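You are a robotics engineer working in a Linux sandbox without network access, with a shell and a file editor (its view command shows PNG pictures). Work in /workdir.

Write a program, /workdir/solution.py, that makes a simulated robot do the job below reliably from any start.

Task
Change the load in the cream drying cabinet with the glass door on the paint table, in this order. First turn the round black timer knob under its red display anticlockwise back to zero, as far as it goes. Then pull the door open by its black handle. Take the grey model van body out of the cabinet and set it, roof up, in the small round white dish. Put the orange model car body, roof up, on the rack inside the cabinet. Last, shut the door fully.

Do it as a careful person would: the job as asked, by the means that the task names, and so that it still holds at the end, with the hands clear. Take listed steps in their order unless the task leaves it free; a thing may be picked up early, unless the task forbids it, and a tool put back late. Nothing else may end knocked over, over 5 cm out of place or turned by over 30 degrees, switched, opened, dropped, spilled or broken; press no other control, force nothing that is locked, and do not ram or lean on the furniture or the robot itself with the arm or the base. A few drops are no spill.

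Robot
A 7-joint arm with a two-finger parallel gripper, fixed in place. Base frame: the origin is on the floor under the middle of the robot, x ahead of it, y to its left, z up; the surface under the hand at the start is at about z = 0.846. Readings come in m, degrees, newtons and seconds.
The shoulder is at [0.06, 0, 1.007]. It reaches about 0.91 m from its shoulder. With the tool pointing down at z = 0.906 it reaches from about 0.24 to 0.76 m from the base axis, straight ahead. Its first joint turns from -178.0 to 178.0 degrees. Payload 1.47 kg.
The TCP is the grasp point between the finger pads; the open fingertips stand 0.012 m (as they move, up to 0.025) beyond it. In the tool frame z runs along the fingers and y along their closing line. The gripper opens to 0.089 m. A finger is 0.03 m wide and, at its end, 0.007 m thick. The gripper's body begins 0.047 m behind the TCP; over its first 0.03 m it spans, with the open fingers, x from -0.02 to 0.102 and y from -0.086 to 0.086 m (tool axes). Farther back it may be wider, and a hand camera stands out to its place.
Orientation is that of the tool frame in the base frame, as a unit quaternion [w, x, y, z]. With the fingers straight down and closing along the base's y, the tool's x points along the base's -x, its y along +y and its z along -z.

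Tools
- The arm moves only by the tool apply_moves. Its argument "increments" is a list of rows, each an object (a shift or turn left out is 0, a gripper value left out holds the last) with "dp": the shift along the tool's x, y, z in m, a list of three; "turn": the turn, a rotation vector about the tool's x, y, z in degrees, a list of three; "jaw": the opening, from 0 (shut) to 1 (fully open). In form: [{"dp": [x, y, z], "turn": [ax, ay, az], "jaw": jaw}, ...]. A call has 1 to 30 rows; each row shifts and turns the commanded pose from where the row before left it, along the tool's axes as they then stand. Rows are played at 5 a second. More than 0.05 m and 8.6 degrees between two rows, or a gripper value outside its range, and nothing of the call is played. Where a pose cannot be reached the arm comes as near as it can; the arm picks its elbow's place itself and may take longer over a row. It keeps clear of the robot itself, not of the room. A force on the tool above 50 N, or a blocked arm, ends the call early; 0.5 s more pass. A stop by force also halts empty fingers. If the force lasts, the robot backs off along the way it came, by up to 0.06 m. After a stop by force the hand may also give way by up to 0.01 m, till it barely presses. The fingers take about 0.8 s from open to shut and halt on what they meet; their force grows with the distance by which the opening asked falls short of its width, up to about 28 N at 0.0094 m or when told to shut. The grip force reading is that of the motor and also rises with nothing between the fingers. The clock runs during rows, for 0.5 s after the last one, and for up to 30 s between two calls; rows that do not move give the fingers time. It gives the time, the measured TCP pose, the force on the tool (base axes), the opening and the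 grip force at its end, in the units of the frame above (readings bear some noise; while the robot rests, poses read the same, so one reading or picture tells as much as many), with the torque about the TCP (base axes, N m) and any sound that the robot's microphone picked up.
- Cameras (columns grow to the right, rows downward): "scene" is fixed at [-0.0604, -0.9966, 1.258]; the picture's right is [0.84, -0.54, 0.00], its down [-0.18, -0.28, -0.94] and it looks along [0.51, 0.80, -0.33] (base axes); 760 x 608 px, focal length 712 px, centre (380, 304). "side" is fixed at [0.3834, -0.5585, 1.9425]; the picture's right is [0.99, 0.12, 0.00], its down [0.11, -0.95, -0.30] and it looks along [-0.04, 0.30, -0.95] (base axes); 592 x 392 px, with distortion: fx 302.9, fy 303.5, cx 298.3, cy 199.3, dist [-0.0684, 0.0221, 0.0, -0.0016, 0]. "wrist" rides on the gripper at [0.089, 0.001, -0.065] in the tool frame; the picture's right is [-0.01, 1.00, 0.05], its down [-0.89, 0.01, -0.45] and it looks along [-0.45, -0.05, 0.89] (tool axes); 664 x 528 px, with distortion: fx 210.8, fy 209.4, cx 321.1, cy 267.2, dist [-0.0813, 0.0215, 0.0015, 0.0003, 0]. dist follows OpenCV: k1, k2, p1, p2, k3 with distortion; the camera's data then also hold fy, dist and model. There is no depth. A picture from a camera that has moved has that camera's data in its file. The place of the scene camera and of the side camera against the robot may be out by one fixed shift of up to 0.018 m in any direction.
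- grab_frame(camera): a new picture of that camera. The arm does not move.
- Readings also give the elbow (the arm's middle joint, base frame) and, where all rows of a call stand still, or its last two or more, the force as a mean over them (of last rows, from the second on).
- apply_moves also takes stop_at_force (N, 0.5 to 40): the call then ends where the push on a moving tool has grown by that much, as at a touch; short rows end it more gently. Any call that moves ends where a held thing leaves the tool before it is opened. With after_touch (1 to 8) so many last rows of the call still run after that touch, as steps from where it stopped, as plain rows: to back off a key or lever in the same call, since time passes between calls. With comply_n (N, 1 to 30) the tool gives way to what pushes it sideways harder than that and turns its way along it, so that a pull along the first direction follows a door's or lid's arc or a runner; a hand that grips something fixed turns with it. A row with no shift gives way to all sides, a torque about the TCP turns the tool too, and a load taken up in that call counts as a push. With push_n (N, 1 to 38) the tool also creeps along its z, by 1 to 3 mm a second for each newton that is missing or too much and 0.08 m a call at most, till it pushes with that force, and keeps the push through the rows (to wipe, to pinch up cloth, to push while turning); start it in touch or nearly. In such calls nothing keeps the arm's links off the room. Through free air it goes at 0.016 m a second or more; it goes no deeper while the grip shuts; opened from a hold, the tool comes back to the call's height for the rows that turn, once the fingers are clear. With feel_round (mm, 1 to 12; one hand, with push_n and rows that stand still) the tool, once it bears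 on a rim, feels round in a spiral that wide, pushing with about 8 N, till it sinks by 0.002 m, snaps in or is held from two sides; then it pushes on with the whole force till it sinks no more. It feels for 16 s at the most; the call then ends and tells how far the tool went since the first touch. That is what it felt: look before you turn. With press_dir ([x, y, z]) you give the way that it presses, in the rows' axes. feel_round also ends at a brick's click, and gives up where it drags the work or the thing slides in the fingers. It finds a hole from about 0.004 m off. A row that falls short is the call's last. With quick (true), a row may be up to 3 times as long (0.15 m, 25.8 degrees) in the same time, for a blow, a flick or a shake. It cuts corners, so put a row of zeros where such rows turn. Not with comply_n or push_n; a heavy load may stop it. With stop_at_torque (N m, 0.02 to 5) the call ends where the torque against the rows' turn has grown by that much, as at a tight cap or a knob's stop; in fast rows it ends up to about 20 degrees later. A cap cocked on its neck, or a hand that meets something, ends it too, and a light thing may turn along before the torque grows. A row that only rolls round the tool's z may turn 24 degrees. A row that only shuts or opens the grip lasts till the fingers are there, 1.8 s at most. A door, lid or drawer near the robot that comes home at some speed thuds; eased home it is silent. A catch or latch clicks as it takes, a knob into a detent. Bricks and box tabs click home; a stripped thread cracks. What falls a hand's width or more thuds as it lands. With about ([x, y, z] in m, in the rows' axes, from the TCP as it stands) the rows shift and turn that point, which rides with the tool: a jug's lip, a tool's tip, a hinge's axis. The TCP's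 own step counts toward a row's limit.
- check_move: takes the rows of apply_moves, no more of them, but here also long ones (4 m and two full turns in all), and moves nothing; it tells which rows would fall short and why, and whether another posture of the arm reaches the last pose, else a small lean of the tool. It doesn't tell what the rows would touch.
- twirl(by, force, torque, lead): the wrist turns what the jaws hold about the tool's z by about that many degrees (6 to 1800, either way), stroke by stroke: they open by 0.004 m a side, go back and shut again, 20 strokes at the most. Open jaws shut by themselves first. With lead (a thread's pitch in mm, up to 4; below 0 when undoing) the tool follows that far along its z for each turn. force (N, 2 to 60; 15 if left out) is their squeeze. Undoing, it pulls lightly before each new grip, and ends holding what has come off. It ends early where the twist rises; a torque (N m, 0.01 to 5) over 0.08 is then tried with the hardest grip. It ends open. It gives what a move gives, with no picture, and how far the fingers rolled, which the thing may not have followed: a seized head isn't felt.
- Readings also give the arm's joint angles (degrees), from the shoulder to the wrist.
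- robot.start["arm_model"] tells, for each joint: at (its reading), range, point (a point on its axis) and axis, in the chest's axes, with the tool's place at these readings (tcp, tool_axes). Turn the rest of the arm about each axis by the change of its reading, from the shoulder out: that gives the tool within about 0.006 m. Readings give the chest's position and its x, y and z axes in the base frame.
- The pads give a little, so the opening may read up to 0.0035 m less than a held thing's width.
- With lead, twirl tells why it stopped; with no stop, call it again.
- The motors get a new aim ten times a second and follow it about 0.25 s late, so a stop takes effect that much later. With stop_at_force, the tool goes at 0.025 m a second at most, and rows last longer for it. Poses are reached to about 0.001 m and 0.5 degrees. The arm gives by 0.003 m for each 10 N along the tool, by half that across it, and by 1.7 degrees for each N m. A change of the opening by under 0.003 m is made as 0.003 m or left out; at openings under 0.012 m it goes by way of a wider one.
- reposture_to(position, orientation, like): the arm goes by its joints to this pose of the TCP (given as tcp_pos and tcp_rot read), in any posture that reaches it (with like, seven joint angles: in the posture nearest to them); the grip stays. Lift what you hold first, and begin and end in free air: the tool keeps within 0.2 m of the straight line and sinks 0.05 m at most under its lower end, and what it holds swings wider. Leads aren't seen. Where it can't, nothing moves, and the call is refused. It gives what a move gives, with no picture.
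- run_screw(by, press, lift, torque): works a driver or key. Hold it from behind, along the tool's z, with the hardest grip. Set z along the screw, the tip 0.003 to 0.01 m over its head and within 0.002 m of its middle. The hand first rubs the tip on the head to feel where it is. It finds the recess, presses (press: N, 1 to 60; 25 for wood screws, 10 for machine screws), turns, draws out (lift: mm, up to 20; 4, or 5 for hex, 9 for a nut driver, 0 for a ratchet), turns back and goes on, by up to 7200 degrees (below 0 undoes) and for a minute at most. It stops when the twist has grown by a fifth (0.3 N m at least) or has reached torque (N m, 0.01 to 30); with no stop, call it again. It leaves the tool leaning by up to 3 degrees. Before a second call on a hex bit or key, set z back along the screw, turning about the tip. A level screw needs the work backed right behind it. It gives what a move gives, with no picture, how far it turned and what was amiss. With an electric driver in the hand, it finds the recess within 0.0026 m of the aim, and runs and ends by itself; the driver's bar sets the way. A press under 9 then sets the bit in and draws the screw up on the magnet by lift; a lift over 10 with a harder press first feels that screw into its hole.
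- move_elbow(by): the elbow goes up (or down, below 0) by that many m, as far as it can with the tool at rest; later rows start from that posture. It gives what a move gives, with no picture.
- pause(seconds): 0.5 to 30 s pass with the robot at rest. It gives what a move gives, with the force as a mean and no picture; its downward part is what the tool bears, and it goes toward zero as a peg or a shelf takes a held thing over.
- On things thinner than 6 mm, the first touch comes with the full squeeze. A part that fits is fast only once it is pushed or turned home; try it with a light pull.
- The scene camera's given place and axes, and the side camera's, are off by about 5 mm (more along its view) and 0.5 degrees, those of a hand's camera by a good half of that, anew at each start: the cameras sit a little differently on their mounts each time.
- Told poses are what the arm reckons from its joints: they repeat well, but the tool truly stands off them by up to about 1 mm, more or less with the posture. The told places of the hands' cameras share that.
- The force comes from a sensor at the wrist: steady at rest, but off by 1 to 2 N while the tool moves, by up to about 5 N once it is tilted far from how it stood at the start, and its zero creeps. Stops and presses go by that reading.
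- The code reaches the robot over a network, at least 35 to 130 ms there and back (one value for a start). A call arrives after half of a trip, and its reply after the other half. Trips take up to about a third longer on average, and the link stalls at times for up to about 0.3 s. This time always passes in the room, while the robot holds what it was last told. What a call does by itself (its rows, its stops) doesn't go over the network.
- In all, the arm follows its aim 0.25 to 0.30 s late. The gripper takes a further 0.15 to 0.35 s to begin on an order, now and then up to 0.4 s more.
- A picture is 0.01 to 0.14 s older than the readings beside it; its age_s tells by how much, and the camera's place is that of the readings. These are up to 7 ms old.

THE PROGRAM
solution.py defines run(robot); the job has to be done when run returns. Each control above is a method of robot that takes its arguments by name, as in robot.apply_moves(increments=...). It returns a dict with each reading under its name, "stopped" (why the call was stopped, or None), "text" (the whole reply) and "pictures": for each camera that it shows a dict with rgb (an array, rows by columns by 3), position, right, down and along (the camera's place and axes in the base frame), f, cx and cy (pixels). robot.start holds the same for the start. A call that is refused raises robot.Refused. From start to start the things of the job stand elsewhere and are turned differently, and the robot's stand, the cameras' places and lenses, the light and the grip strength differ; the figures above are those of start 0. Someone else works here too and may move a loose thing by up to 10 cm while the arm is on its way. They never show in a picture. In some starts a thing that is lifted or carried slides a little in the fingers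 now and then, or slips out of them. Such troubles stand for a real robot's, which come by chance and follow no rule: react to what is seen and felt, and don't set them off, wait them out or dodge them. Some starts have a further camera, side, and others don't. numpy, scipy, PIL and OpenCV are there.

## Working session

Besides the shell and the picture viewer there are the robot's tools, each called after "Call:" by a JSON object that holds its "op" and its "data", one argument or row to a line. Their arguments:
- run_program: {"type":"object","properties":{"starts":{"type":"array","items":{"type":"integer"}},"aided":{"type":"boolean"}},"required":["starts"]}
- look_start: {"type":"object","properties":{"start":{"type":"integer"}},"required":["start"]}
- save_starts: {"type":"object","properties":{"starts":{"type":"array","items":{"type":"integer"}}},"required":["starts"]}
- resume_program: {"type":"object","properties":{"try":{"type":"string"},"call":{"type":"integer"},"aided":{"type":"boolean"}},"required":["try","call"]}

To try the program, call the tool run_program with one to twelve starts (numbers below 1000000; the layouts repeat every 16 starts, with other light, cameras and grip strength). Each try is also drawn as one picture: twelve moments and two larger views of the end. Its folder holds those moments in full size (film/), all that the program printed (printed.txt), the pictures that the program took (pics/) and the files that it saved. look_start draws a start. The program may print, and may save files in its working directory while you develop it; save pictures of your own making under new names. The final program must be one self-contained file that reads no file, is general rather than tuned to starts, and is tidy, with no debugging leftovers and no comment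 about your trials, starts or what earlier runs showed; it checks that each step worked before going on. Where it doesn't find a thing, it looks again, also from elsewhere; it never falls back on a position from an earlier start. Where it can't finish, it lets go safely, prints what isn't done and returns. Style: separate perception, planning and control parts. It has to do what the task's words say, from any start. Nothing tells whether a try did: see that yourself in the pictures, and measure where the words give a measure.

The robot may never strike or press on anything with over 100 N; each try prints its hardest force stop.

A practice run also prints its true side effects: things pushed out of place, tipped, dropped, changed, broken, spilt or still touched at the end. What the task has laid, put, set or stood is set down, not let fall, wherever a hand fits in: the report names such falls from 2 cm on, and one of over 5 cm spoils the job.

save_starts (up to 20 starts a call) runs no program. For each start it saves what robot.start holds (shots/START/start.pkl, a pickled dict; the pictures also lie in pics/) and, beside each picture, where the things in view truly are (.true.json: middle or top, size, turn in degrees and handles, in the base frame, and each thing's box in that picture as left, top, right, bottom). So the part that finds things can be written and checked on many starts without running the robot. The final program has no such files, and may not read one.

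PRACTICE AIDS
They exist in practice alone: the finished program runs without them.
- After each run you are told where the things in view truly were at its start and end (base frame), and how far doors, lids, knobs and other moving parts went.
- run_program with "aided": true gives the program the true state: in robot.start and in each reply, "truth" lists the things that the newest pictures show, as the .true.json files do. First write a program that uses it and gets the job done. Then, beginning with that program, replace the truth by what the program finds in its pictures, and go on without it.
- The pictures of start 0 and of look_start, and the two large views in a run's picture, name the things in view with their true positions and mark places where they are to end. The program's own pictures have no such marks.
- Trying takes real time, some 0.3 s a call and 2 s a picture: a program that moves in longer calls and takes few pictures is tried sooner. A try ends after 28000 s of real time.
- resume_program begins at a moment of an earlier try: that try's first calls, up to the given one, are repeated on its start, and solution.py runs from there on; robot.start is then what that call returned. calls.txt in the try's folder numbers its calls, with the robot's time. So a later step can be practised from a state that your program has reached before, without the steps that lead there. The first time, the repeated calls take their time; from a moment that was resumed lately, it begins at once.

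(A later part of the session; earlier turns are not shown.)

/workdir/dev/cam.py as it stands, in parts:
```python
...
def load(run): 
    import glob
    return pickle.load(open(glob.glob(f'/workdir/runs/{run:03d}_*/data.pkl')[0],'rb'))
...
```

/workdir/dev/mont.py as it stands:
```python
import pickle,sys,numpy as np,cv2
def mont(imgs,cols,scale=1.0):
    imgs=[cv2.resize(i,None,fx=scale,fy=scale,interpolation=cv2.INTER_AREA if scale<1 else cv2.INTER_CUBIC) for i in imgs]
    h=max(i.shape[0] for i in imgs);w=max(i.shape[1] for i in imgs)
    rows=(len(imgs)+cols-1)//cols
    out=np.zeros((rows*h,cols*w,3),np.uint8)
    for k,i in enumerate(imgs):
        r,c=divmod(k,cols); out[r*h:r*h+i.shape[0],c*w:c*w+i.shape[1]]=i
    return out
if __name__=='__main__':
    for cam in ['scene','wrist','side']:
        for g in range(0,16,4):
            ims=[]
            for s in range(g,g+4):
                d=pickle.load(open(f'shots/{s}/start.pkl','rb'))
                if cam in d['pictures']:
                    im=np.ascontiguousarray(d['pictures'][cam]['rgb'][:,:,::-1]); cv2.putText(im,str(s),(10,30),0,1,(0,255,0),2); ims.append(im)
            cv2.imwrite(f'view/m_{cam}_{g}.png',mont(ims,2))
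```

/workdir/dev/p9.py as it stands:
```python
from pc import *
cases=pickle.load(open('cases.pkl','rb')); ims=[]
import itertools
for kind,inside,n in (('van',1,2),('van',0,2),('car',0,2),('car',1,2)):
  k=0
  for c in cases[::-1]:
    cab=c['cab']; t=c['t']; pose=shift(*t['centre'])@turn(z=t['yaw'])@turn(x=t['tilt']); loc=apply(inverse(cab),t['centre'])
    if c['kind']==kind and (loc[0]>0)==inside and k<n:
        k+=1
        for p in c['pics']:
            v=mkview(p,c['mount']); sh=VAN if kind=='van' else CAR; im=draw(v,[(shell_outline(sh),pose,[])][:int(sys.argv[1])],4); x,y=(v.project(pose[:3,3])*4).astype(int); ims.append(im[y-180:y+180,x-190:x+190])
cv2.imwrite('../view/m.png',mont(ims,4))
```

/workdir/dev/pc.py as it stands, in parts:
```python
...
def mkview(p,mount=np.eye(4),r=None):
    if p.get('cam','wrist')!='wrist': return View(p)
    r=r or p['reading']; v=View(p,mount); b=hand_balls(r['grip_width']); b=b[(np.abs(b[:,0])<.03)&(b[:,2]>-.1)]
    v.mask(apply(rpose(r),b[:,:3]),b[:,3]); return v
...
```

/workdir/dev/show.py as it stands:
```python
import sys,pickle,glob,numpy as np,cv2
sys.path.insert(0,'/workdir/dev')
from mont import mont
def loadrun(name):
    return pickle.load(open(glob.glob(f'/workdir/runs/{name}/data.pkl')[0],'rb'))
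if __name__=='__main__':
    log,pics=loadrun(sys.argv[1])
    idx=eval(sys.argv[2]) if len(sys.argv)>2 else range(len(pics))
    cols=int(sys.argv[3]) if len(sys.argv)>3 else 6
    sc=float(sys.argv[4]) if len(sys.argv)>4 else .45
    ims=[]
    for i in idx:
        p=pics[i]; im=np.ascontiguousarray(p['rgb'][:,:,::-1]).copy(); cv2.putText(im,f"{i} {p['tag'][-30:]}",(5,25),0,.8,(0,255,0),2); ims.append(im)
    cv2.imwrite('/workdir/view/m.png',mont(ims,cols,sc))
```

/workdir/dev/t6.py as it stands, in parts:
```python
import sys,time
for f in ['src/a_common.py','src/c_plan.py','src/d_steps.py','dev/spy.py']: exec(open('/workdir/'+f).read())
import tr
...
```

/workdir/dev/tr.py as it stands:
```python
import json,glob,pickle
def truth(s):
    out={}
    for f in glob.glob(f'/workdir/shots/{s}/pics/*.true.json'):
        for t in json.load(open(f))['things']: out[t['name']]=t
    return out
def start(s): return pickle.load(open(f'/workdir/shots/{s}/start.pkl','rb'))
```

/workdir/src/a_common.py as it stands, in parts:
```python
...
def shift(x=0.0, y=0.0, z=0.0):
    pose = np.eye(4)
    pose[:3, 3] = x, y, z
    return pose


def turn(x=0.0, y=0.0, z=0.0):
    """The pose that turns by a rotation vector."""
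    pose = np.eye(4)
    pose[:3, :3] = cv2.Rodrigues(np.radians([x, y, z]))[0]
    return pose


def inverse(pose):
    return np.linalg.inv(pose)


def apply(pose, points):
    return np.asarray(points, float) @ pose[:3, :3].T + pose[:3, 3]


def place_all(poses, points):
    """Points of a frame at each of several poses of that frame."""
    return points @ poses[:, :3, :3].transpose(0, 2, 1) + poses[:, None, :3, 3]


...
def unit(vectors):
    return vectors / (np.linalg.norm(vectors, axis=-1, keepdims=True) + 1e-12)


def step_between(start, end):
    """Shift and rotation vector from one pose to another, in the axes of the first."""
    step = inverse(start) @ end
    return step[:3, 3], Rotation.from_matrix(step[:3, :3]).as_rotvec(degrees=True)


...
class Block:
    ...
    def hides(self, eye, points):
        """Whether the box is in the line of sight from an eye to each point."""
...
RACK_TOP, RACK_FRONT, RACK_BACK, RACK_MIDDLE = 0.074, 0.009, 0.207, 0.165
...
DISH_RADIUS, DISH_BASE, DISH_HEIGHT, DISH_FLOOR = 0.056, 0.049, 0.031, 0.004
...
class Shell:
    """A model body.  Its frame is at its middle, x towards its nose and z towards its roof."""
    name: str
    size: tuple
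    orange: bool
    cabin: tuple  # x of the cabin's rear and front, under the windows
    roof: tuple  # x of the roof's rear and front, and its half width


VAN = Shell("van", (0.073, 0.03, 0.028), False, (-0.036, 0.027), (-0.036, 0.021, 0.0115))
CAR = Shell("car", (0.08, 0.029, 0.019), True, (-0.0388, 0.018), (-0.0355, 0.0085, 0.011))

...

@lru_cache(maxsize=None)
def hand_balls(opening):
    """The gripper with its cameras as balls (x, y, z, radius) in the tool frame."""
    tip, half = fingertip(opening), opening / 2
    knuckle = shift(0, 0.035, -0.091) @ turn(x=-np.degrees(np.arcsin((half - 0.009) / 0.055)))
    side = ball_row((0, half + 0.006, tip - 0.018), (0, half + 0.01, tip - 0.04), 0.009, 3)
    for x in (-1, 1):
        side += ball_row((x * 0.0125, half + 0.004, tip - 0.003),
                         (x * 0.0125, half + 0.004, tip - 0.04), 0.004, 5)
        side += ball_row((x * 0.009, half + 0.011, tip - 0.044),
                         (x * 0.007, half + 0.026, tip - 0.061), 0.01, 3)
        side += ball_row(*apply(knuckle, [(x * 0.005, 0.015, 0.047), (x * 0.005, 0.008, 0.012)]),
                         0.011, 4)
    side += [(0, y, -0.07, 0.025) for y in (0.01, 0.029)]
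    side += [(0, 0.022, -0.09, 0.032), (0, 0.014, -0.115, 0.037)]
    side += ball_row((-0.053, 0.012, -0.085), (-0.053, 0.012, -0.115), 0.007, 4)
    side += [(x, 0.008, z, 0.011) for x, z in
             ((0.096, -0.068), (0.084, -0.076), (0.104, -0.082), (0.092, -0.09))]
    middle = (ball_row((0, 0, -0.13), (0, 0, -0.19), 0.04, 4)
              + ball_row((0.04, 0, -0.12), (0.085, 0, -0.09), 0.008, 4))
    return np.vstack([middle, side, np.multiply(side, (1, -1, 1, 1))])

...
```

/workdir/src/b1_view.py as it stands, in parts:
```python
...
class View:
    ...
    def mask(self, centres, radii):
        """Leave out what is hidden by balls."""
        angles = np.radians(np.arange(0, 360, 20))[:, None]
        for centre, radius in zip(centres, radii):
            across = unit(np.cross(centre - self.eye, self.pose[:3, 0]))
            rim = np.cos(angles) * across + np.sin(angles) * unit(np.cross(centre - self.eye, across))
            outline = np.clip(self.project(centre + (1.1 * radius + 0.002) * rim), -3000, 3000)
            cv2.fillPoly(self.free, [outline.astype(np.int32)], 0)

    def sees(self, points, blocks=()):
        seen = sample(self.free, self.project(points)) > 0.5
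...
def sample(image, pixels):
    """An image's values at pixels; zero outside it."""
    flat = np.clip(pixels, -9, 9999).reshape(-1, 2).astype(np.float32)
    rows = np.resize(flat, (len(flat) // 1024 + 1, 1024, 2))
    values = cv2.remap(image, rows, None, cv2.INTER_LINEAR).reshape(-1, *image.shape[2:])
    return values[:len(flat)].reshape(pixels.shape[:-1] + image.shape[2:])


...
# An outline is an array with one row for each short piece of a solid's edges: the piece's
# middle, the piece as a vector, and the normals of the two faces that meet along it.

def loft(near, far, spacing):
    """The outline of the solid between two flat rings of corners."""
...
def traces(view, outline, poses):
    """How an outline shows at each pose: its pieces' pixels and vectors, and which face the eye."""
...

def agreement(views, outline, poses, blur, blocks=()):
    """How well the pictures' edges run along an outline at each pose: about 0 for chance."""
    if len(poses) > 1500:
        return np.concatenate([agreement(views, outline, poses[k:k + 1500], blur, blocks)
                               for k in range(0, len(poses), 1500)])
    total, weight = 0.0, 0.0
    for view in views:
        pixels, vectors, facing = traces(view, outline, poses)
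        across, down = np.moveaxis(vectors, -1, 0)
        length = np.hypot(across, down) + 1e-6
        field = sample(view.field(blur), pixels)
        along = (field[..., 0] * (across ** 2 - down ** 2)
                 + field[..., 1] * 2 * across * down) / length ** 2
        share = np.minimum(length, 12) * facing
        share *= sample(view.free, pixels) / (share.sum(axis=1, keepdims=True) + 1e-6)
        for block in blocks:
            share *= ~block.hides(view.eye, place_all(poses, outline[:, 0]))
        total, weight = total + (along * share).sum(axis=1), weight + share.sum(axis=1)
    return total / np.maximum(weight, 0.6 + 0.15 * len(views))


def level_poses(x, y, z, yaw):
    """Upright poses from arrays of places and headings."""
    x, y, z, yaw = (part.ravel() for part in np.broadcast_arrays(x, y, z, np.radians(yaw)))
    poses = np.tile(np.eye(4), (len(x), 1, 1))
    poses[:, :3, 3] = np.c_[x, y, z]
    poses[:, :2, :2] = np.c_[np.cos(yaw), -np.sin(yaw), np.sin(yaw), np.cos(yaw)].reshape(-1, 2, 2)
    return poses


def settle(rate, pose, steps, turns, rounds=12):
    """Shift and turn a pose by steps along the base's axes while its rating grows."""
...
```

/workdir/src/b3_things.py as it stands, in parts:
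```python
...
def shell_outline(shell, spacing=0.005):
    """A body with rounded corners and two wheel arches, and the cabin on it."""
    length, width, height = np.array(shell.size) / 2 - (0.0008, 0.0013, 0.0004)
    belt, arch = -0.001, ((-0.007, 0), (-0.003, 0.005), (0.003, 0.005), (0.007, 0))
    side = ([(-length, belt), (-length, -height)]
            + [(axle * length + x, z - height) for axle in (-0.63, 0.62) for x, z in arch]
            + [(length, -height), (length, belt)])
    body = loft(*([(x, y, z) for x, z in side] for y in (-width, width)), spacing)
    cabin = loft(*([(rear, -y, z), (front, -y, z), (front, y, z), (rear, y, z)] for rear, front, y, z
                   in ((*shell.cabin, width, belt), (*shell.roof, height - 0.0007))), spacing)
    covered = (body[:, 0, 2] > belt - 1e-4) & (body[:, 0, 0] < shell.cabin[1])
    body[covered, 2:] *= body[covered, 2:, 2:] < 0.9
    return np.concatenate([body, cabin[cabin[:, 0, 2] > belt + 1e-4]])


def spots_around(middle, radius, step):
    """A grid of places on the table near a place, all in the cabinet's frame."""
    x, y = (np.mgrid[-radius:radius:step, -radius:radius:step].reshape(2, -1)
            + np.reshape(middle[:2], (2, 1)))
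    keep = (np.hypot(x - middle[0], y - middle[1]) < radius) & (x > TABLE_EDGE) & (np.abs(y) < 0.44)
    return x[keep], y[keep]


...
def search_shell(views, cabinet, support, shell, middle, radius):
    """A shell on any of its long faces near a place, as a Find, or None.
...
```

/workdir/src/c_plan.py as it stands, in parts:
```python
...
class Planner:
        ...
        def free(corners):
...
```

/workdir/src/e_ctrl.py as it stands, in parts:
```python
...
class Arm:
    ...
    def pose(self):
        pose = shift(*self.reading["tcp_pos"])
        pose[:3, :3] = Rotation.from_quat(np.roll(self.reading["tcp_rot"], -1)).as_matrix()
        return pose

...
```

View /workdir/view/m.png

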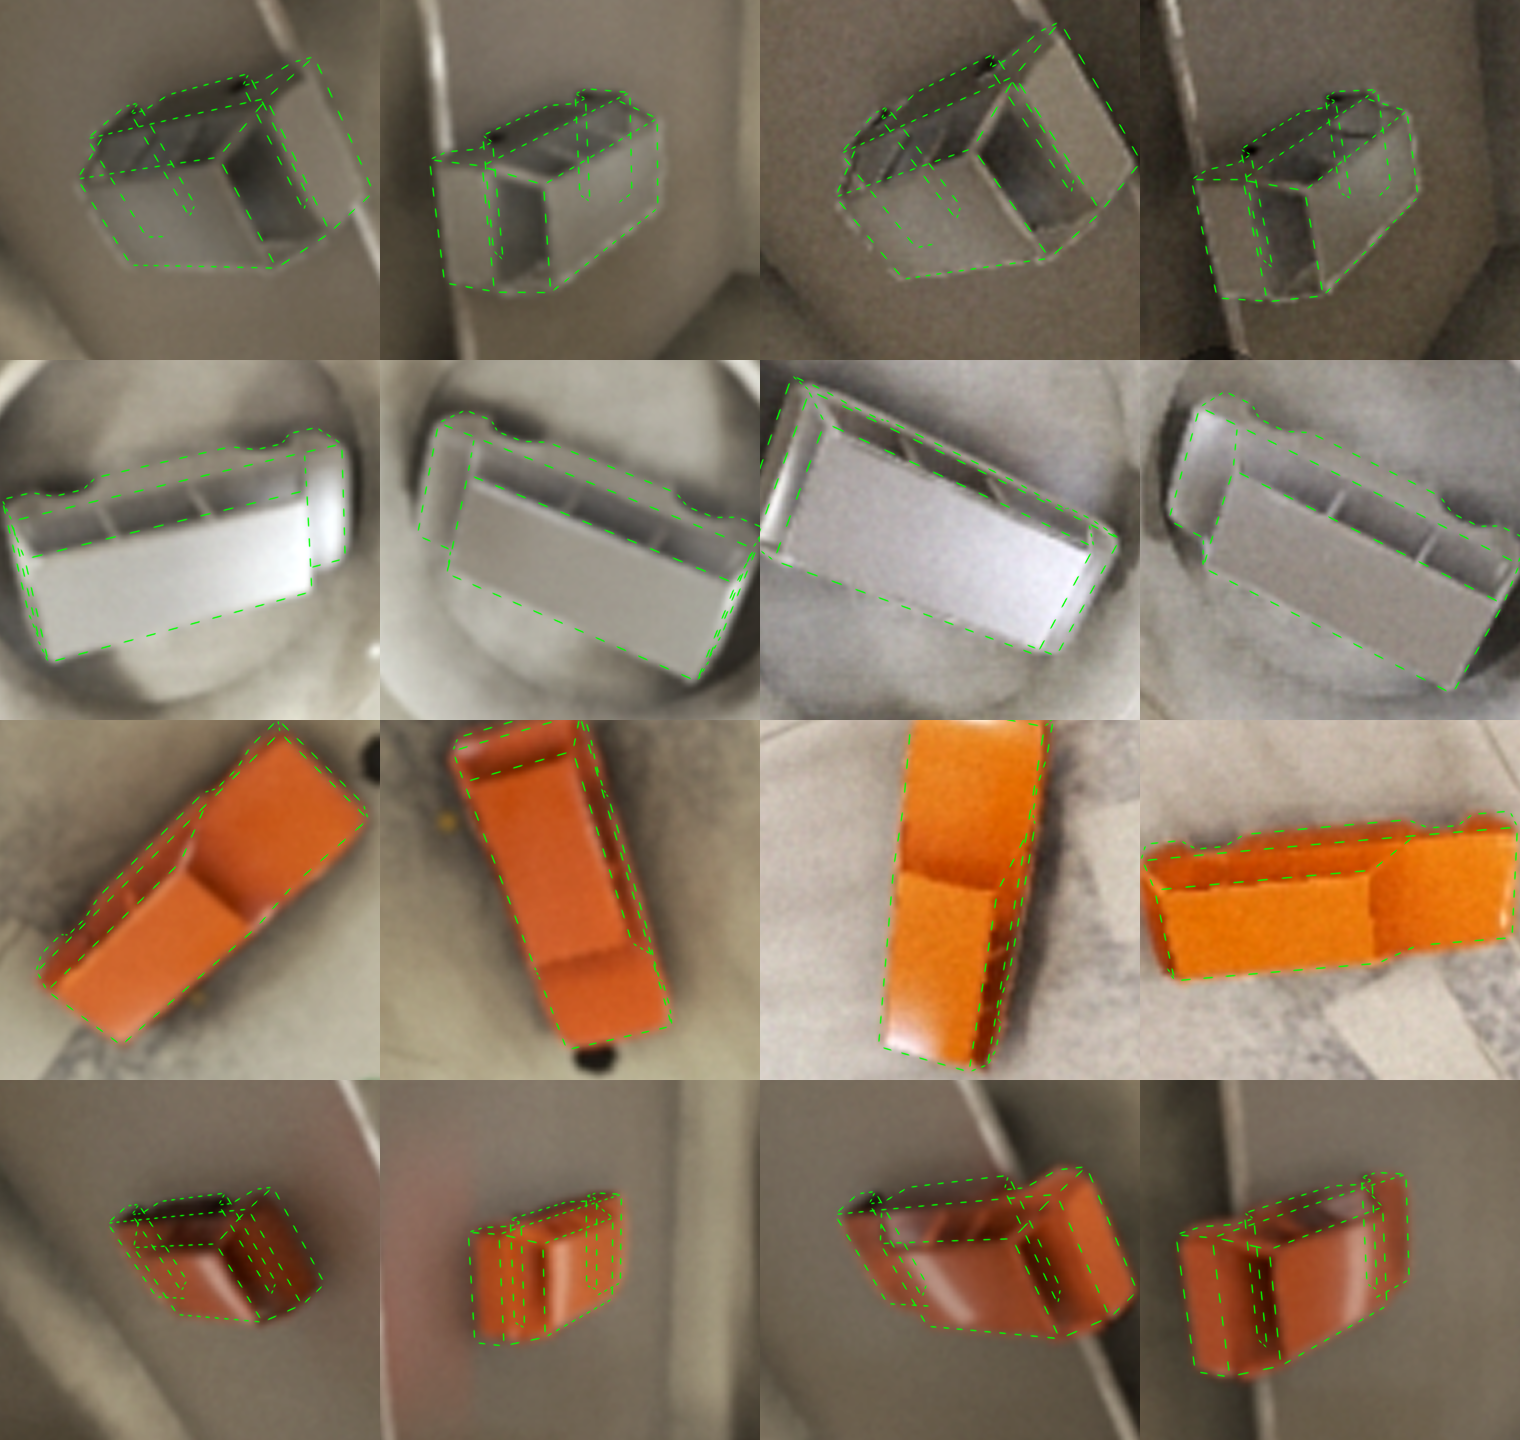

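```bash
cd /workdir && python - <<'EOF'
import re
p='src/b3_things.py'; s=open(p).read()
s=s.replace("""    covered = (body[:, 0, 2] > belt - 1e-4) & (body[:, 0, 0] < shell.cabin[1])
    body[covered, 2:] *= body[covered, 2:, 2:] < 0.9
""","""    body[:, 2:][body[:, 2:, 2] < -0.1] = (0, 0, -1)
    covered = (body[:, 0, 2] > belt - 1e-4) & (body[:, 0, 0] < shell.cabin[1])
    body[covered, 2:] *= body[covered, 2:, 2:] < 0.9
    cabin[:, 2:] /= 2
""")
open(p,'w').write(s)
p='src/b1_view.py'; s=open(p).read()
old=s[s.index("def agreement"):s.index("def level_poses")]
new='''def agreement(views, outline, poses, blur, blocks=()):
    """How well the pictures' edges run along an outline at each pose.

    It is about 0 for chance, and also for edges that all run the same way."""
    if len(poses) > 1500:
        return np.concatenate([agreement(views, outline, poses[k:k + 1500], blur, blocks)
                               for k in range(0, len(poses), 1500)])
    total, weight, shown = 0.0, 1e-6, 0.0
    for view in views:
        pixels, vectors, facing = traces(view, outline, poses)
        across, down = np.moveaxis(vectors, -1, 0)
        length = np.hypot(across, down) + 1e-6
        share = np.minimum(length, 12) * facing
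        share *= sample(view.free, pixels) / (share.sum(axis=1, keepdims=True) + 1e-6)
        for block in blocks:
            share *= ~block.hides(view.eye, place_all(poses, outline[:, 0]))
        whole = share.sum(axis=1)
        fields = np.moveaxis(sample(view.field(blur), pixels), -1, 0)
        for field, part in zip(fields, (across ** 2 - down ** 2, 2 * across * down)):
            part /= length ** 2
            part -= ((part * share).sum(axis=1) / (whole + 1e-6))[:, None]
            total += (part * field * share).sum(axis=1)
            weight += (part * part * share).sum(axis=1)
        shown += whole
    return total / np.maximum(weight, 0.3 * shown) * np.minimum(1, shown / (0.6 + 0.15 * len(views)))


'''
open('dev/old_agreement.py','w').write(old)
s=s.replace(old,new)
s=s.replace("""            cv2.fillPoly(self.free, [outline.astype(np.int32)], 0)
""","""            cv2.fillPoly(self.free, [outline.astype(np.int32)], 0)
        self.free[3:] = np.minimum.accumulate(self.free[3:], axis=0)
""").replace('"""Leave out what is hidden by balls."""','"""Leave out what is hidden by balls, and all that lies under them in the picture."""')
s=s.replace("""# middle, the piece as a vector, and the normals of the two faces that meet along it.
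""","""# middle, the piece as a vector, and the normals of the two faces that meet along it.
# Where the normals' product is large, the edge is blunt and shows only against the background.
""")
open(p,'w').write(s)
EOF
cd dev; export OMP_NUM_THREADS=1; (python p6.py > /tmp/p6.txt &  python p7.py; wait; cat /tmp/p6.txt); cat p1.py; python p1.py | tail -32 | head -50
```

```text
{'table': array([0.3 , 0.31, 0.32, 0.34, 0.34, 0.34, 0.34, 0.35, 0.36, 0.4 , 0.41,
       0.42, 0.44, 0.45]), 'rack': array([0.33, 0.38, 0.4 , 0.4 , 0.4 , 0.45, 0.47, 0.51, 0.53, 0.53, 0.53,
       0.54]), 'dish': array([0.18, 0.19, 0.19, 0.2 , 0.2 , 0.21, 0.21, 0.21, 0.21, 0.22, 0.22,
       0.22, 0.22, 0.23, 0.24, 0.24, 0.25])}
007_start104 [29, 30] car 0 [0.68 0.39 0.44 3.52 0.32]
007_start105 [31, 32] car 0 [0.71 0.35 0.4  3.39 0.02]
007_start108 [26, 27] car 180 [0.92 0.45 0.55 1.23 0.63]
007_start97 [30, 31] car 0 [0.68 0.33 0.41 3.6  1.29]
dish 14 min [1.35 0.   0.   0.07 0.   0.16] med [1.5  0.   0.   0.66 0.   0.19] max [1.73 0.   0.   1.66 0.   0.21]
van_rack 15 min [0.63 0.08 0.03 0.06 0.13 0.6 ] med [0.77 0.26 0.11 0.6  0.93 0.84] max [0.89 0.4  0.33 1.6  1.65 0.95]
van 13 min [0.68 0.07 0.15 0.16 0.05 0.74] med [0.94 0.28 0.2  0.81 0.43 0.9 ] max [1.09 0.39 0.29 1.75 0.68 0.98]
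car 19 min [0.7  0.09 0.37 0.19 0.02 0.33] med [0.86 0.36 0.82 0.63 0.63 0.37] max [1.04 0.47 1.04 1.23 1.35 0.42]
car_rack 24 min [0.5  0.29 0.17 0.12 0.   0.28] med [0.65 0.37 0.29 1.48 0.56 0.36] max [0.76 0.52 0.4  3.6  1.4  0.39]
from pc import *
L=[(str(s),tr.start(s),tr.truth(s)) for s in range(20)]+[(r,*(lambda s:(s,things(s['truth'])))(pickle.load(open(f'/workdir/runs/{r}/start.pkl','rb')))) for r in RUNS if '007' in r]
for n,st,T in L:
    cab=true_cab(T); out=[]; t=time.time()
    for c,p in st['pictures'].items():
        f=search_cabinet(mkview(dict(p,cam=c),r=st)); out.append(f'{c} '+('None' if f is None else f'{f[0]:.2f} {err(cab,f[1]).round().astype(int)}'))
    print(n[-3:],*out,f'{time.time()-t:.1f}s',sep=' | ')
0 | scene 0.93 [ 4 10 -2  0] | wrist 0.80 [ 0 -3 -2  1] | side None | 0.6s
1 | scene 0.92 [ 3 -5 -2  1] | wrist 0.70 [ 2 -1 -2  1] | side 0.86 [  8 -11   4   0] | 0.5s
2 | scene 0.94 [ -2 -14   3   0] | wrist 0.86 [-3  5  0  0] | side 0.95 [ -3 -14   7   0] | 0.4s
3 | scene 0.88 [-2 -1  9  0] | wrist None | side None | 0.5s
4 | scene 0.95 [-10  13  -8   0] | wrist 0.99 [3 2 9 0] | side None | 0.5s
5 | scene 0.89 [  6 -14   7   0] | wrist None | side 0.93 [16 -5 -3  0] | 0.5s
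6 | scene 0.97 [-20  -9   7   0] | wrist 0.73 [ 2  5 -1  0] | side 0.95 [-14  -4  -1   0] | 0.5s
7 | scene 0.99 [-3 -2 -3 -1] | wrist None | side 0.97 [-6 -3  0  0] | 0.4s
8 | scene 0.90 [  4 -18  -2   0] | wrist 0.86 [ 5 -3 -6  0] | side None | 0.5s
9 | scene 0.95 [  1   8 -10   0] | wrist 0.81 [-1  1  6  0] | side None | 0.5s
10 | scene 0.96 [-13   6   0   0] | wrist 0.86 [-5 -3 -3  2] | side 0.78 [-6  5  6  0] | 0.4s
11 | scene 0.89 [13 -2 15 -1] | wrist 0.65 [0 1 1 0] | side None | 0.4s
12 | scene 0.86 [-6 21  2  0] | wrist 0.77 [ 0  4 -3  0] | side None | 0.3s
13 | scene 0.90 [-3 12  4  0] | wrist None | side None | 0.3s
14 | scene 0.81 [ 15 -20   3   0] | wrist 0.71 [ 3  0 -2  0] | side None | 0.4s
15 | scene 0.89 [ 2 -2 -1  1] | wrist None | side 1.02 [  2 -17   4   0] | 0.5s
16 | scene 0.93 [-19 -17  10   1] | wrist 0.73 [3 2 3 0] | side None | 0.4s
17 | scene 0.84 [21 17  8  1] | wrist 0.85 [-1  0  6  0] | side None | 0.3s
18 | scene 0.96 [11  4 10 -1] | wrist 0.95 [ 1  4 -1  0] | side None | 0.7s
19 | scene 0.82 [31  5 17 -1] | wrist None | side 1.00 [ 3 -6  0  0] | 0.4s
100 | scene 0.97 [14  3  8  0] | wrist 0.55 [ 13 -16  -2   6] | side 0.75 [ 7  3 18  1] | 0.4s
102 | scene 0.95 [-3  2  8 -1] | wrist None | side None | 0.5s
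103 | scene 0.87 [-6 -9 -2 -1] | wrist 0.68 [ 0  0  0 -2] | side 0.86 [ -2 -14 -16   0] | 0.5s
104 | scene 0.89 [ 8 -5 -6  0] | wrist 0.89 [ 4 -1  2 -2] | side None | 0.6s
105 | scene 0.96 [ 19   9 -10   0] | wrist 0.67 [ 23  -7 -22  -4] | side 0.98 [10  0  5  0] | 0.7s
108 | scene 0.90 [-2  6 15  0] | wrist 0.89 [ 0  2 -2  1] | side 0.97 [ 2 12  2  0] | 0.6s
109 | scene 0.95 [-6 15 -5  1] | wrist 0.68 [ 0 -1  7 -1] | side None | 0.4s
110 | scene 0.92 [ 10 -10  -4  -1] | wrist 0.83 [ 26   3 -27   0] | side None | 0.5s
t97 | scene 0.82 [-1 10  0  0] | wrist None | side 0.86 [-10  -8  -5   0] | 0.3s
t99 | scene 0.87 [15  1 -3 -1] | wrist None | side 0.88 [  2 -15  -3   0] | 0.5s
```

```bash
cd /workdir/dev; export OMP_NUM_THREADS=1; cat > p10.py <<'EOF'
from pc import *
cases=pickle.load(open('cases.pkl','rb')); rng=np.random.default_rng(0); R={}
for c in cases:
    if c['kind']=='dish': continue
    V=[mkview(p,c['mount']) for p in c['pics']]; cab=c['cab']; t=c['t']; pose=shift(*t['centre'])@turn(z=t['yaw'])@turn(x=t['tilt']); loc=apply(inverse(cab),t['centre']); d=apply(inverse(cab),c['dish']['centre'])
    def sup(x,y): return np.where(x>RACK_FRONT,np.where((y>.055)&(y<.275)&(x<.2),RACK_TOP,np.nan),np.where(np.hypot(x-d[0],y-d[1])<.04,DISH_FLOOR,0))
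    sh=VAN if c['kind']=='van' else CAR
    f=search_shell(V,cab,sup,sh,loc+rng.uniform(-.03,.03,3),.13); F=search_shell.finds
    R.setdefault(c['kind']+('_rack' if loc[0]>0 else ''),[]).append(np.r_[(apply(inverse(cab),f.pose[:3,3])-loc)*1e3,step_between(pose,f.pose)[0][:2]*1e3])
    g=max([g for g in F if np.linalg.norm(g.pose-f.pose)>.3 or np.linalg.norm((g.pose-f.pose)[:3,3])>.008],key=lambda g:g.rating)
    if f.rating-g.rating<.12: print(c['run'],c['idx'],c['kind'],loc.round(2),round(f.rating,2),round(g.rating,2),(step_between(f.pose,g.pose)[0]*1e3).round(),step_between(f.pose,g.pose)[1].round())
for k,v in R.items(): v=np.array(v); print(k,len(v),'mean',v.mean(0).round(2),'sd',v.std(0).round(2))
EOF
python p10.py
```

```text
006_start0 [12, 13] van [0.04 0.13 0.09] 0.79 0.71 [-0. -0.  0.] [  -0.   -0. -179.]
006_start0 [17, 18] van [-0.1  -0.27  0.02] 0.73 0.64 [-0.  2.  0.] [  -0.   -0. -179.]
006_start15 [14, 15] van [0.04 0.13 0.09] 0.68 0.59 [ 1. -0.  0.] [  -0.   -0. -179.]
006_start2 [16, 17] van [0.04 0.13 0.09] 0.63 0.6 [-17.  -0.   0.] [  0.   0. 179.]
006_start5 [14, 15] van [0.04 0.14 0.09] 0.81 0.72 [0. 0. 0.] [  0.   0. 179.]
007_start100 [12, 13] van [0.04 0.14 0.09] 0.79 0.68 [-0.  0.  0.] [  0.   0. 180.]
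007_start102 [14, 15] van [0.04 0.14 0.09] 0.78 0.71 [-16.  -0.   0.] [  -0.   -0. -179.]
007_start103 [12, 13] van [0.04 0.13 0.09] 0.69 0.61 [-0. -0.  0.] [  0.   0. 179.]
007_start103 [23, 24] car [-0.22  0.11  0.01] 0.82 0.73 [-1. -1.  0.] [   1. -180.   -0.]
007_start104 [12, 13] van [0.04 0.14 0.09] 0.77 0.66 [ 0. -0.  0.] [  -0.   -0. -179.]
007_start108 [14, 15] van [0.04 0.13 0.09] 0.69 0.58 [-17.   0.   0.] [  0.   0. 178.]
007_start108 [26, 27] car [-0.28 -0.12  0.01] 0.92 0.89 [-0.  0.  0.] [   0.    0. -179.]
007_start109 [12, 13] van [0.04 0.13 0.09] 0.82 0.74 [-16.   0.   0.] [  0.   0. 179.]
007_start110 [14, 15] van [0.04 0.13 0.09] 0.82 0.73 [-17.   1.   0.] [  0.   0. 179.]
007_start97 [13, 14] van [0.04 0.13 0.09] 0.73 0.69 [-16.  -0.   0.] [  0.   0. 179.]
007_start99 [14, 15] van [0.04 0.13 0.09] 0.7 0.63 [-16.  -1.   0.] [  -0.   -0. -179.]
van_rack 15 mean [0.18 0.03 0.2  0.18 0.03] sd [0.6  0.52 0.42 0.6  0.52]
van 13 mean [-0.3   0.13  0.23 -0.38  0.05] sd [0.56 0.51 0.45 0.54 0.49]
car 19 mean [-0.18 -0.13  0.04  0.05  0.14] sd [0.5  0.55 0.37 0.46 0.61]
car_rack 24 mean [1.44 0.23 0.05 1.06 0.04] sd [1.06 0.52 0.44 1.44 0.57]
```

```bash
cd /workdir && python - <<'EOF'
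p='src/b3_things.py'; s=open(p).read()
a=s.index("    cabin = loft("); b=s.index("    body[:, 2:][body")
s=s[:a]+"""    cabin = loft(*([(x, side * y, z) for side in (-1, 1) for x in np.linspace(rear, front, 4)[::side]]
                   for rear, front, y, z
                   in ((*shell.cabin, width, belt), (*shell.roof, height - 0.0007))), spacing)
"""+s[b:]
open(p,'w').write(s)
EOF
cd dev; export OMP_NUM_THREADS=1; (python p10.py > /tmp/p6.txt &  python p9.py 1; wait; cat /tmp/p6.txt)
```

```text
006_start0 [12, 13] van [0.04 0.13 0.09] 0.76 0.67 [ 0. -0.  0.] [  0.   0. 180.]
006_start0 [17, 18] van [-0.1  -0.27  0.02] 0.68 0.6 [-0.  2.  0.] [  -0.   -0. -179.]
006_start15 [14, 15] van [0.04 0.13 0.09] 0.64 0.56 [ 1. -0.  0.] [  -0.   -0. -178.]
006_start2 [16, 17] van [0.04 0.13 0.09] 0.59 0.58 [0. 0. 0.] [  0.   0. 180.]
006_start2 [21, 22] van [-0.25 -0.23  0.02] 0.74 0.63 [-15.  -0.   0.] [  0.   0. 180.]
006_start5 [14, 15] van [0.04 0.14 0.09] 0.78 0.69 [ 0. -0.  0.] [  0.   0. 179.]
007_start100 [12, 13] van [0.04 0.14 0.09] 0.75 0.67 [-0. -0.  0.] [  0.   0. 180.]
007_start102 [14, 15] van [0.04 0.14 0.09] 0.75 0.72 [-16.  -0.   0.] [  -0.   -0. -179.]
007_start103 [12, 13] van [0.04 0.13 0.09] 0.66 0.6 [-16.   0.   0.] [  0.   0. 179.]
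007_start103 [17, 18] van [-0.16 -0.2   0.02] 0.88 0.77 [-15.   0.   0.] [  -0.   -0. -180.]
007_start103 [23, 24] car [-0.22  0.11  0.01] 0.8 0.73 [-1. -1.  0.] [   1. -180.   -0.]
007_start104 [12, 13] van [0.04 0.14 0.09] 0.71 0.63 [-17.   0.   0.] [  0.   0. 178.]
007_start105 [14, 15] van [0.04 0.14 0.09] 0.84 0.74 [-17.   0.   0.] [  0.   0. 179.]
007_start108 [14, 15] van [0.04 0.13 0.09] 0.66 0.57 [-17.  -0.   0.] [  0.   0. 178.]
007_start108 [26, 27] car [-0.28 -0.12  0.01] 0.9 0.87 [-0.  0.  0.] [ -0.  -0. 180.]
007_start109 [12, 13] van [0.04 0.13 0.09] 0.8 0.73 [-16.   0.   0.] [  0.   0. 179.]
007_start109 [15, 16] van [0.07 0.07 0.09] 0.71 0.64 [1. 1. 0.] [  -0.   -0. -176.]
007_start110 [14, 15] van [0.04 0.13 0.09] 0.77 0.74 [-17.   1.   0.] [  0.   0. 179.]
007_start97 [13, 14] van [0.04 0.13 0.09] 0.7 0.69 [-16.   0.   0.] [  0.   0. 180.]
007_start99 [14, 15] van [0.04 0.13 0.09] 0.67 0.63 [-16.  -1.   0.] [  -0.   -0. -179.]
van_rack 15 mean [-1.02 -0.06  0.2  -1.02 -0.07] sd [4.08 0.52 0.42 4.08 0.52]
van 13 mean [-0.38  0.12  0.23 -0.46  0.02] sd [0.66 0.53 0.45 0.6  0.54]
car 19 mean [-0.18 -0.15  0.04  0.03  0.15] sd [0.51 0.56 0.37 0.46 0.63]
car_rack 24 mean [1.44 0.23 0.05 1.   0.04] sd [1.01 0.51 0.44 1.45 0.56]
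```

View /workdir/view/m.png

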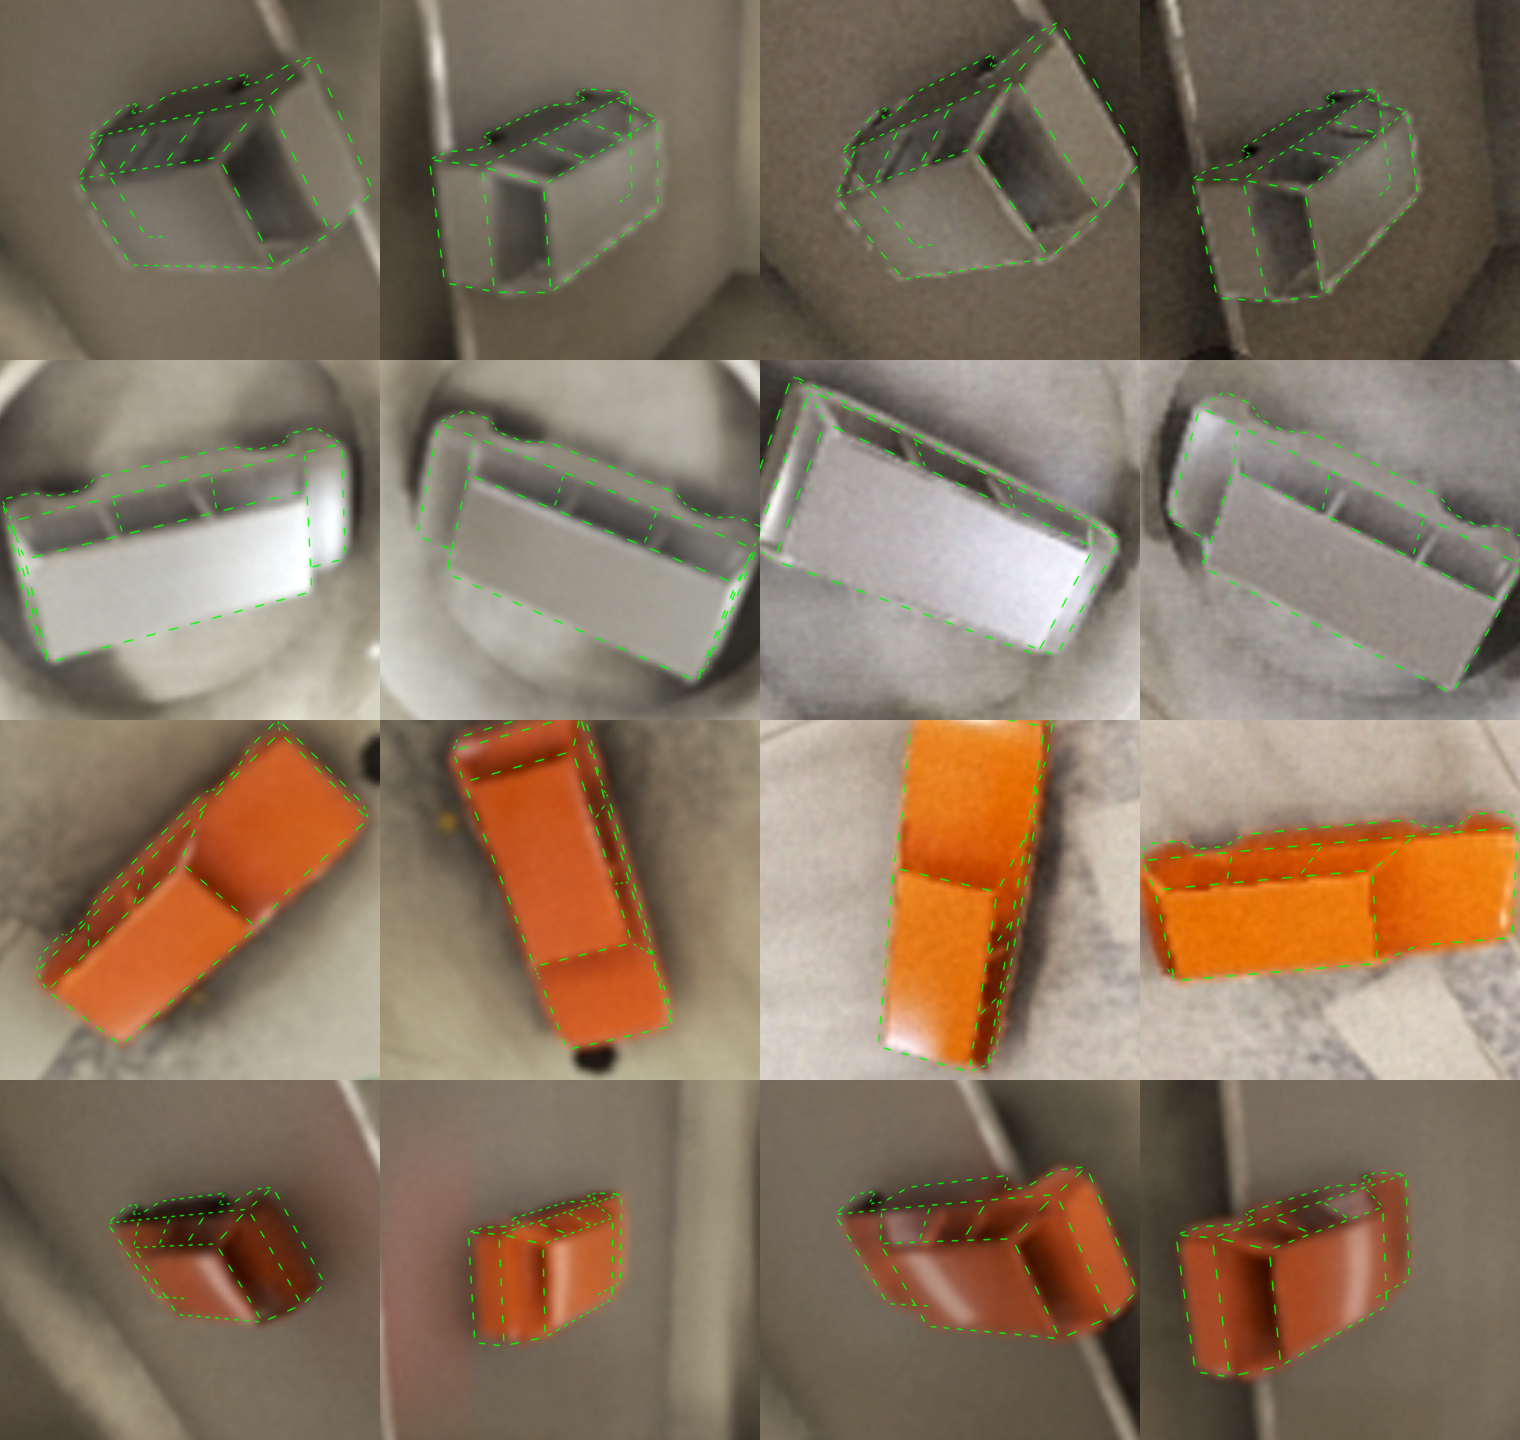

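```bash
cd /workdir/dev; export OMP_NUM_THREADS=1; cat > p11.py <<'EOF'
from pc import *
cases=pickle.load(open('cases.pkl','rb')); kind=sys.argv[1]; sh=VAN if kind=='van' else CAR
def outline(P,pillars=True,spacing=.004):
    globals().update({'_'+k:v for k,v in P.items()})
    arch=((-_aw,0),(-_aw*.45,_ah),(_aw*.45,_ah),(_aw,0))
    side=[(_rear,_belt),(_rear,_bot)]+[(ax+x,z+_bot) for ax in (_a1,_a2) for x,z in arch]+[(_front,_bot),(_front,_belt)]
    body=loft(*([(x,y,z) for x,z in side] for y in (-_w,_w)),spacing)
    lo=[_cr,_p1,_p2,_cf] if pillars else [_cr,_cf]; hi=[_rr,_q1,_q2,_rf] if pillars else [_rr,_rf]
    cabin=loft(*([(x,s*y,z) for s in(-1,1) for x in xs[::s]] for xs,y,z in((lo,_cw,_belt),(hi,_rw,_top))),spacing)
    body[:, 2:][body[:, 2:, 2] < -0.1] = (0, 0, -1)
    covered = (body[:, 0, 2] > _belt - 1e-4) & (body[:, 0, 0] < _cf)
    body[covered, 2:] *= body[covered, 2:, 2:] < 0.9
    body[:, 2:][body[:, 2:, 2] > 0.9] = unit(np.array((_top-_belt,0,_front-_rf)))/2
    cabin[:,2:]/=2
    return np.concatenate([body,cabin[cabin[:,0,2]>_belt+1e-4]])
l,w,h=np.array(sh.size)/2-(.0008,.0013,.0004)
a=np.linspace(*sh.cabin,4); b=np.linspace(*sh.roof[:2],4)
P=dict(aw=.007,ah=.005,rear=-l,front=l,belt=-.001,bot=-h,a1=-.63*l,a2=.62*l,w=w,cw=w,cr=a[0],cf=a[3],p1=a[1]-.001,p2=a[2]-.001,rr=b[0],rf=b[3],q1=b[1]-.001,q2=b[2]-.001,rw=sh.roof[2],top=h-.0007)
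D=[([mkview(p,c['mount']) for p in c['pics']],shift(*c['t']['centre'][:2],apply(c['cab'],(0,0,0))[2]+(RACK_TOP if apply(inverse(c['cab']),c['t']['centre'])[0]>0 else DISH_FLOOR*(kind=='van'))+sh.size[2]/2)@turn(z=c['t']['yaw'])@turn(x=c['t']['tilt'])) for c in cases if c['kind']==kind]
for V,_ in D:
    for v in V: v.field(0); v.rgb=None
def score(P,**k): o=outline(P,**k); return np.mean([agreement(V,o,p[None],0)[0] for V,p in D])
for it in range(3):
    o=outline(P); D=[(V,settle(lambda Q:agreement(V,o,Q,0),p,(.0002,.0002,0),(0,0,.3),2).pose) for V,p in D]
    for k in P:
        c=[dict(P,**{k:P[k]+d}) for d in np.array([0,-1,1,-2,2,-4,4])*(.0005,.0003,.0002)[it]]; P=c[int(np.argmax([score(x) for x in c]))]
    print(score(P),score(P,pillars=False))
print({k:round(float(v),4) for k,v in P.items()})
EOF
(python p11.py van > /tmp/a.txt & python p11.py car; wait; cat /tmp/a.txt)
```

```text
0.7834691921772692 0.8120536887510356
0.8181755292678646 0.8477755212726338
0.8307279787308416 0.8588766530221543
{'aw': 0.0069, 'ah': 0.001, 'rear': -0.0385, 'front': 0.0397, 'belt': -0.001, 'bot': -0.0088, 'a1': -0.0233, 'a2': 0.0236, 'w': 0.0129, 'cw': 0.0122, 'cr': -0.0409, 'cf': 0.0185, 'p1': -0.02, 'p2': -0.0033, 'rr': -0.0345, 'rf': 0.0082, 'q1': -0.022, 'q2': -0.0087, 'rw': 0.0107, 'top': 0.0084}
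0.8682943988073826 0.8815980418162538
0.9073147707703458 0.9243601320090823
0.9168439110111851 0.9310343941896754
{'aw': 0.0081, 'ah': 0.0055, 'rear': -0.0357, 'front': 0.0369, 'belt': -0.001, 'bot': -0.0136, 'a1': -0.0205, 'a2': 0.0229, 'w': 0.0137, 'cw': 0.0123, 'cr': -0.037, 'cf': 0.0287, 'p1': -0.0172, 'p2': 0.0044, 'rr': -0.0365, 'rf': 0.021, 'q1': -0.0194, 'q2': -0.0008, 'rw': 0.0112, 'top': 0.0124}
```

```bash
cd /workdir && python - <<'EOF'
p='src/b3_things.py'; s=open(p).read()
a=s.index("@lru_cache"); b=s.index("def spots_around")
s=s[:a]+'''@lru_cache(maxsize=None)
def shell_outline(shell, spacing=0.005):
    """A body with two wheel arches, and the cabin on it, which may hide the bonnet."""
    length, width, height = np.array(shell.size) / 2 - (0.0005, 0.0014, 0.0005)
    belt, arch = -0.001, ((-0.0075, 0), (-0.0035, 0.005), (0.0035, 0.005), (0.0075, 0))
    side = ([(-length, belt), (-length, -height)]
            + [(axle + x, z - height) for axle in (-0.022, 0.023) for x, z in arch]
            + [(length, -height), (length, belt)])
    body = loft(*([(x, y, z) for x, z in side] for y in (-width, width)), spacing)
    normals = body[:, 2:]
    normals[normals[..., 2] < -0.1] = (0, 0, -1)
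    normals[(normals[..., 2] > 0.9) & (body[:, :1, 0] < shell.cabin[1])] = 0
    normals[normals[..., 2] > 0.9] = unit(np.array([height - belt, 0, length - shell.roof[1]])) / 2
    cabin = loft(*([(rear, -y, z), (front, -y, z), (front, y, z), (rear, y, z)] for rear, front, y, z
                   in ((*shell.cabin, width - 0.001, belt),
                       (*shell.roof, width - 0.0024, height - 0.0008))), spacing)
    cabin[:, 2:] /= 2
    return np.concatenate([body, cabin[cabin[:, 0, 2] > belt + 1e-4]])


'''+s[b:]
open(p,'w').write(s)
p='src/a_common.py'; s=open(p).read()
s=s.replace("(-0.036, 0.027), (-0.036, 0.021, 0.0115))","(-0.0365, 0.0285), (-0.0365, 0.021))").replace("(-0.0388, 0.018), (-0.0355, 0.0085, 0.011))","(-0.0395, 0.0185), (-0.0345, 0.008))").replace("x of the roof's rear and front, and its half width","x of the roof's rear and front")
open(p,'w').write(s)
EOF
cd dev; export OMP_NUM_THREADS=1; (python p10.py > /tmp/p6.txt &  python p7.py; wait; cat /tmp/p6.txt)
```

```text
{'table': array([0.31, 0.33, 0.34, 0.34, 0.34, 0.35, 0.35, 0.35, 0.36, 0.39, 0.41,
       0.41, 0.42, 0.44]), 'rack': array([0.28, 0.38, 0.4 , 0.42, 0.43, 0.44, 0.49, 0.5 , 0.51, 0.53, 0.53,
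       0.56]), 'dish': array([0.18, 0.19, 0.19, 0.2 , 0.2 , 0.21, 0.21, 0.21, 0.21, 0.22, 0.22,
       0.22, 0.22, 0.23, 0.24, 0.24, 0.25])}
006_start0 [17, 18] van [-0.1  -0.27  0.02] 0.74 0.63 [-0.  0.  0.] [  -0.   -0. -179.]
006_start5 [31, 32] car [0.08 0.16 0.08] 0.48 0.39 [-14.  -0.   0.] [0. 0. 1.]
007_start108 [26, 27] car [-0.28 -0.12  0.01] 0.92 0.9 [ 0. -0.  0.] [ -0.  -0. 180.]
van_rack 15 mean [0.34 0.02 0.2  0.34 0.02] sd [0.72 0.48 0.42 0.72 0.48]
van 13 mean [-0.06  0.07  0.23 -0.13  0.16] sd [0.79 0.67 0.45 0.69 0.75]
car 19 mean [-0.1   0.08  0.04  0.33  0.04] sd [0.53 0.53 0.37 0.38 0.56]
car_rack 24 mean [ 2.38  0.24  0.05 -0.27  0.1 ] sd [5.37 0.51 0.44 5.87 0.57]
```

```bash
cd /workdir/dev; export OMP_NUM_THREADS=1; cat show.py; python - <<'EOF'
from pc import *
log,pics=loadrun('007_start104')
for i,p in enumerate(pics): print(i,p['cam'],p['tag'],p['reading']['grip_width'],end=' | ')
EOF
python show.py 007_start104 "6 7 8 9 14 15 16 21 22 23 26 27 28 31 32" 5 0.6
```

```text
import sys,pickle,glob,numpy as np,cv2
sys.path.insert(0,'/workdir/dev')
from mont import mont
def loadrun(name):
    return pickle.load(open(glob.glob(f'/workdir/runs/{name}/data.pkl')[0],'rb'))
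if __name__=='__main__':
    log,pics=loadrun(sys.argv[1])
    idx=eval(sys.argv[2]) if len(sys.argv)>2 else range(len(pics))
    cols=int(sys.argv[3]) if len(sys.argv)>3 else 6
    sc=float(sys.argv[4]) if len(sys.argv)>4 else .45
    ims=[]
    for i in idx:
        p=pics[i]; im=np.ascontiguousarray(p['rgb'][:,:,::-1]).copy(); cv2.putText(im,f"{i} {p['tag'][-30:]}",(5,25),0,.8,(0,255,0),2); ims.append(im)
    cv2.imwrite('/workdir/view/m.png',mont(ims,cols,sc))
0 wrist locate_cabinet 0.0476 | 1 wrist locate_cabinet 0.0476 | 2 wrist locate_cabinet 0.0476 | 3 scene survey 0.0476 | 4 wrist survey 0.0476 | 5 wrist survey 0.0476 | 6 wrist zero_timer 0.0476 | 7 wrist zero_timer 0.0476 | 8 wrist open_door/swing_door 0.0476 | 9 wrist open_door/swing_door 0.0316 | 10 wrist unload_van/locate_dish/look_at_table 0.0476 | 11 wrist unload_van/locate_dish/look_at_table 0.0476 | 12 wrist unload_van/locate_shell/look_into_cabinet 0.0476 | 13 wrist unload_van/locate_shell/look_into_cabinet 0.0476 | 14 wrist unload_van/transfer/pick/pick 0.0476 | 15 wrist unload_van/transfer/pick/pick 0.0476 | 16 wrist unload_van/transfer/carry 0.03 | 17 wrist unload_van/locate_shell/look_at_table 0.048 | 18 wrist unload_van/locate_shell/look_at_table 0.048 | 19 wrist load_car/locate_shell/look_at_table 0.048 | 20 wrist load_car/locate_shell/look_at_table 0.048 | 21 wrist load_car/transfer/pick/pick 0.048 | 22 wrist load_car/transfer/pick/pick 0.048 | 23 wrist load_car/transfer/carry 0.0289 | 24 wrist load_car/locate_shell/look_into_cabinet 0.048 | 25 wrist load_car/locate_shell/look_into_cabinet 0.048 | 26 wrist load_car/transfer/pick/pick 0.048 | 27 wrist load_car/transfer/pick/pick 0.048 | 28 wrist load_car/transfer/carry 0.0289 | 29 wrist load_car/locate_shell/look_into_cabinet 0.048 | 30 wrist load_car/locate_shell/look_into_cabinet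 0.048 | 31 wrist shut_door/swing_door 0.048 | 32 wrist shut_door/swing_door 0.0316 | Traceback (most recent call last):
  File "/workdir/dev/show.py", line 8, in <module>
    idx=eval(sys.argv[2]) if len(sys.argv)>2 else range(len(pics))
        ~~~~^^^^^^^^^^^^^
  File "<string>", line 1
    6 7 8 9 14 15 16 21 22 23 26 27 28 31 32
      ^
SyntaxError: invalid syntax
```

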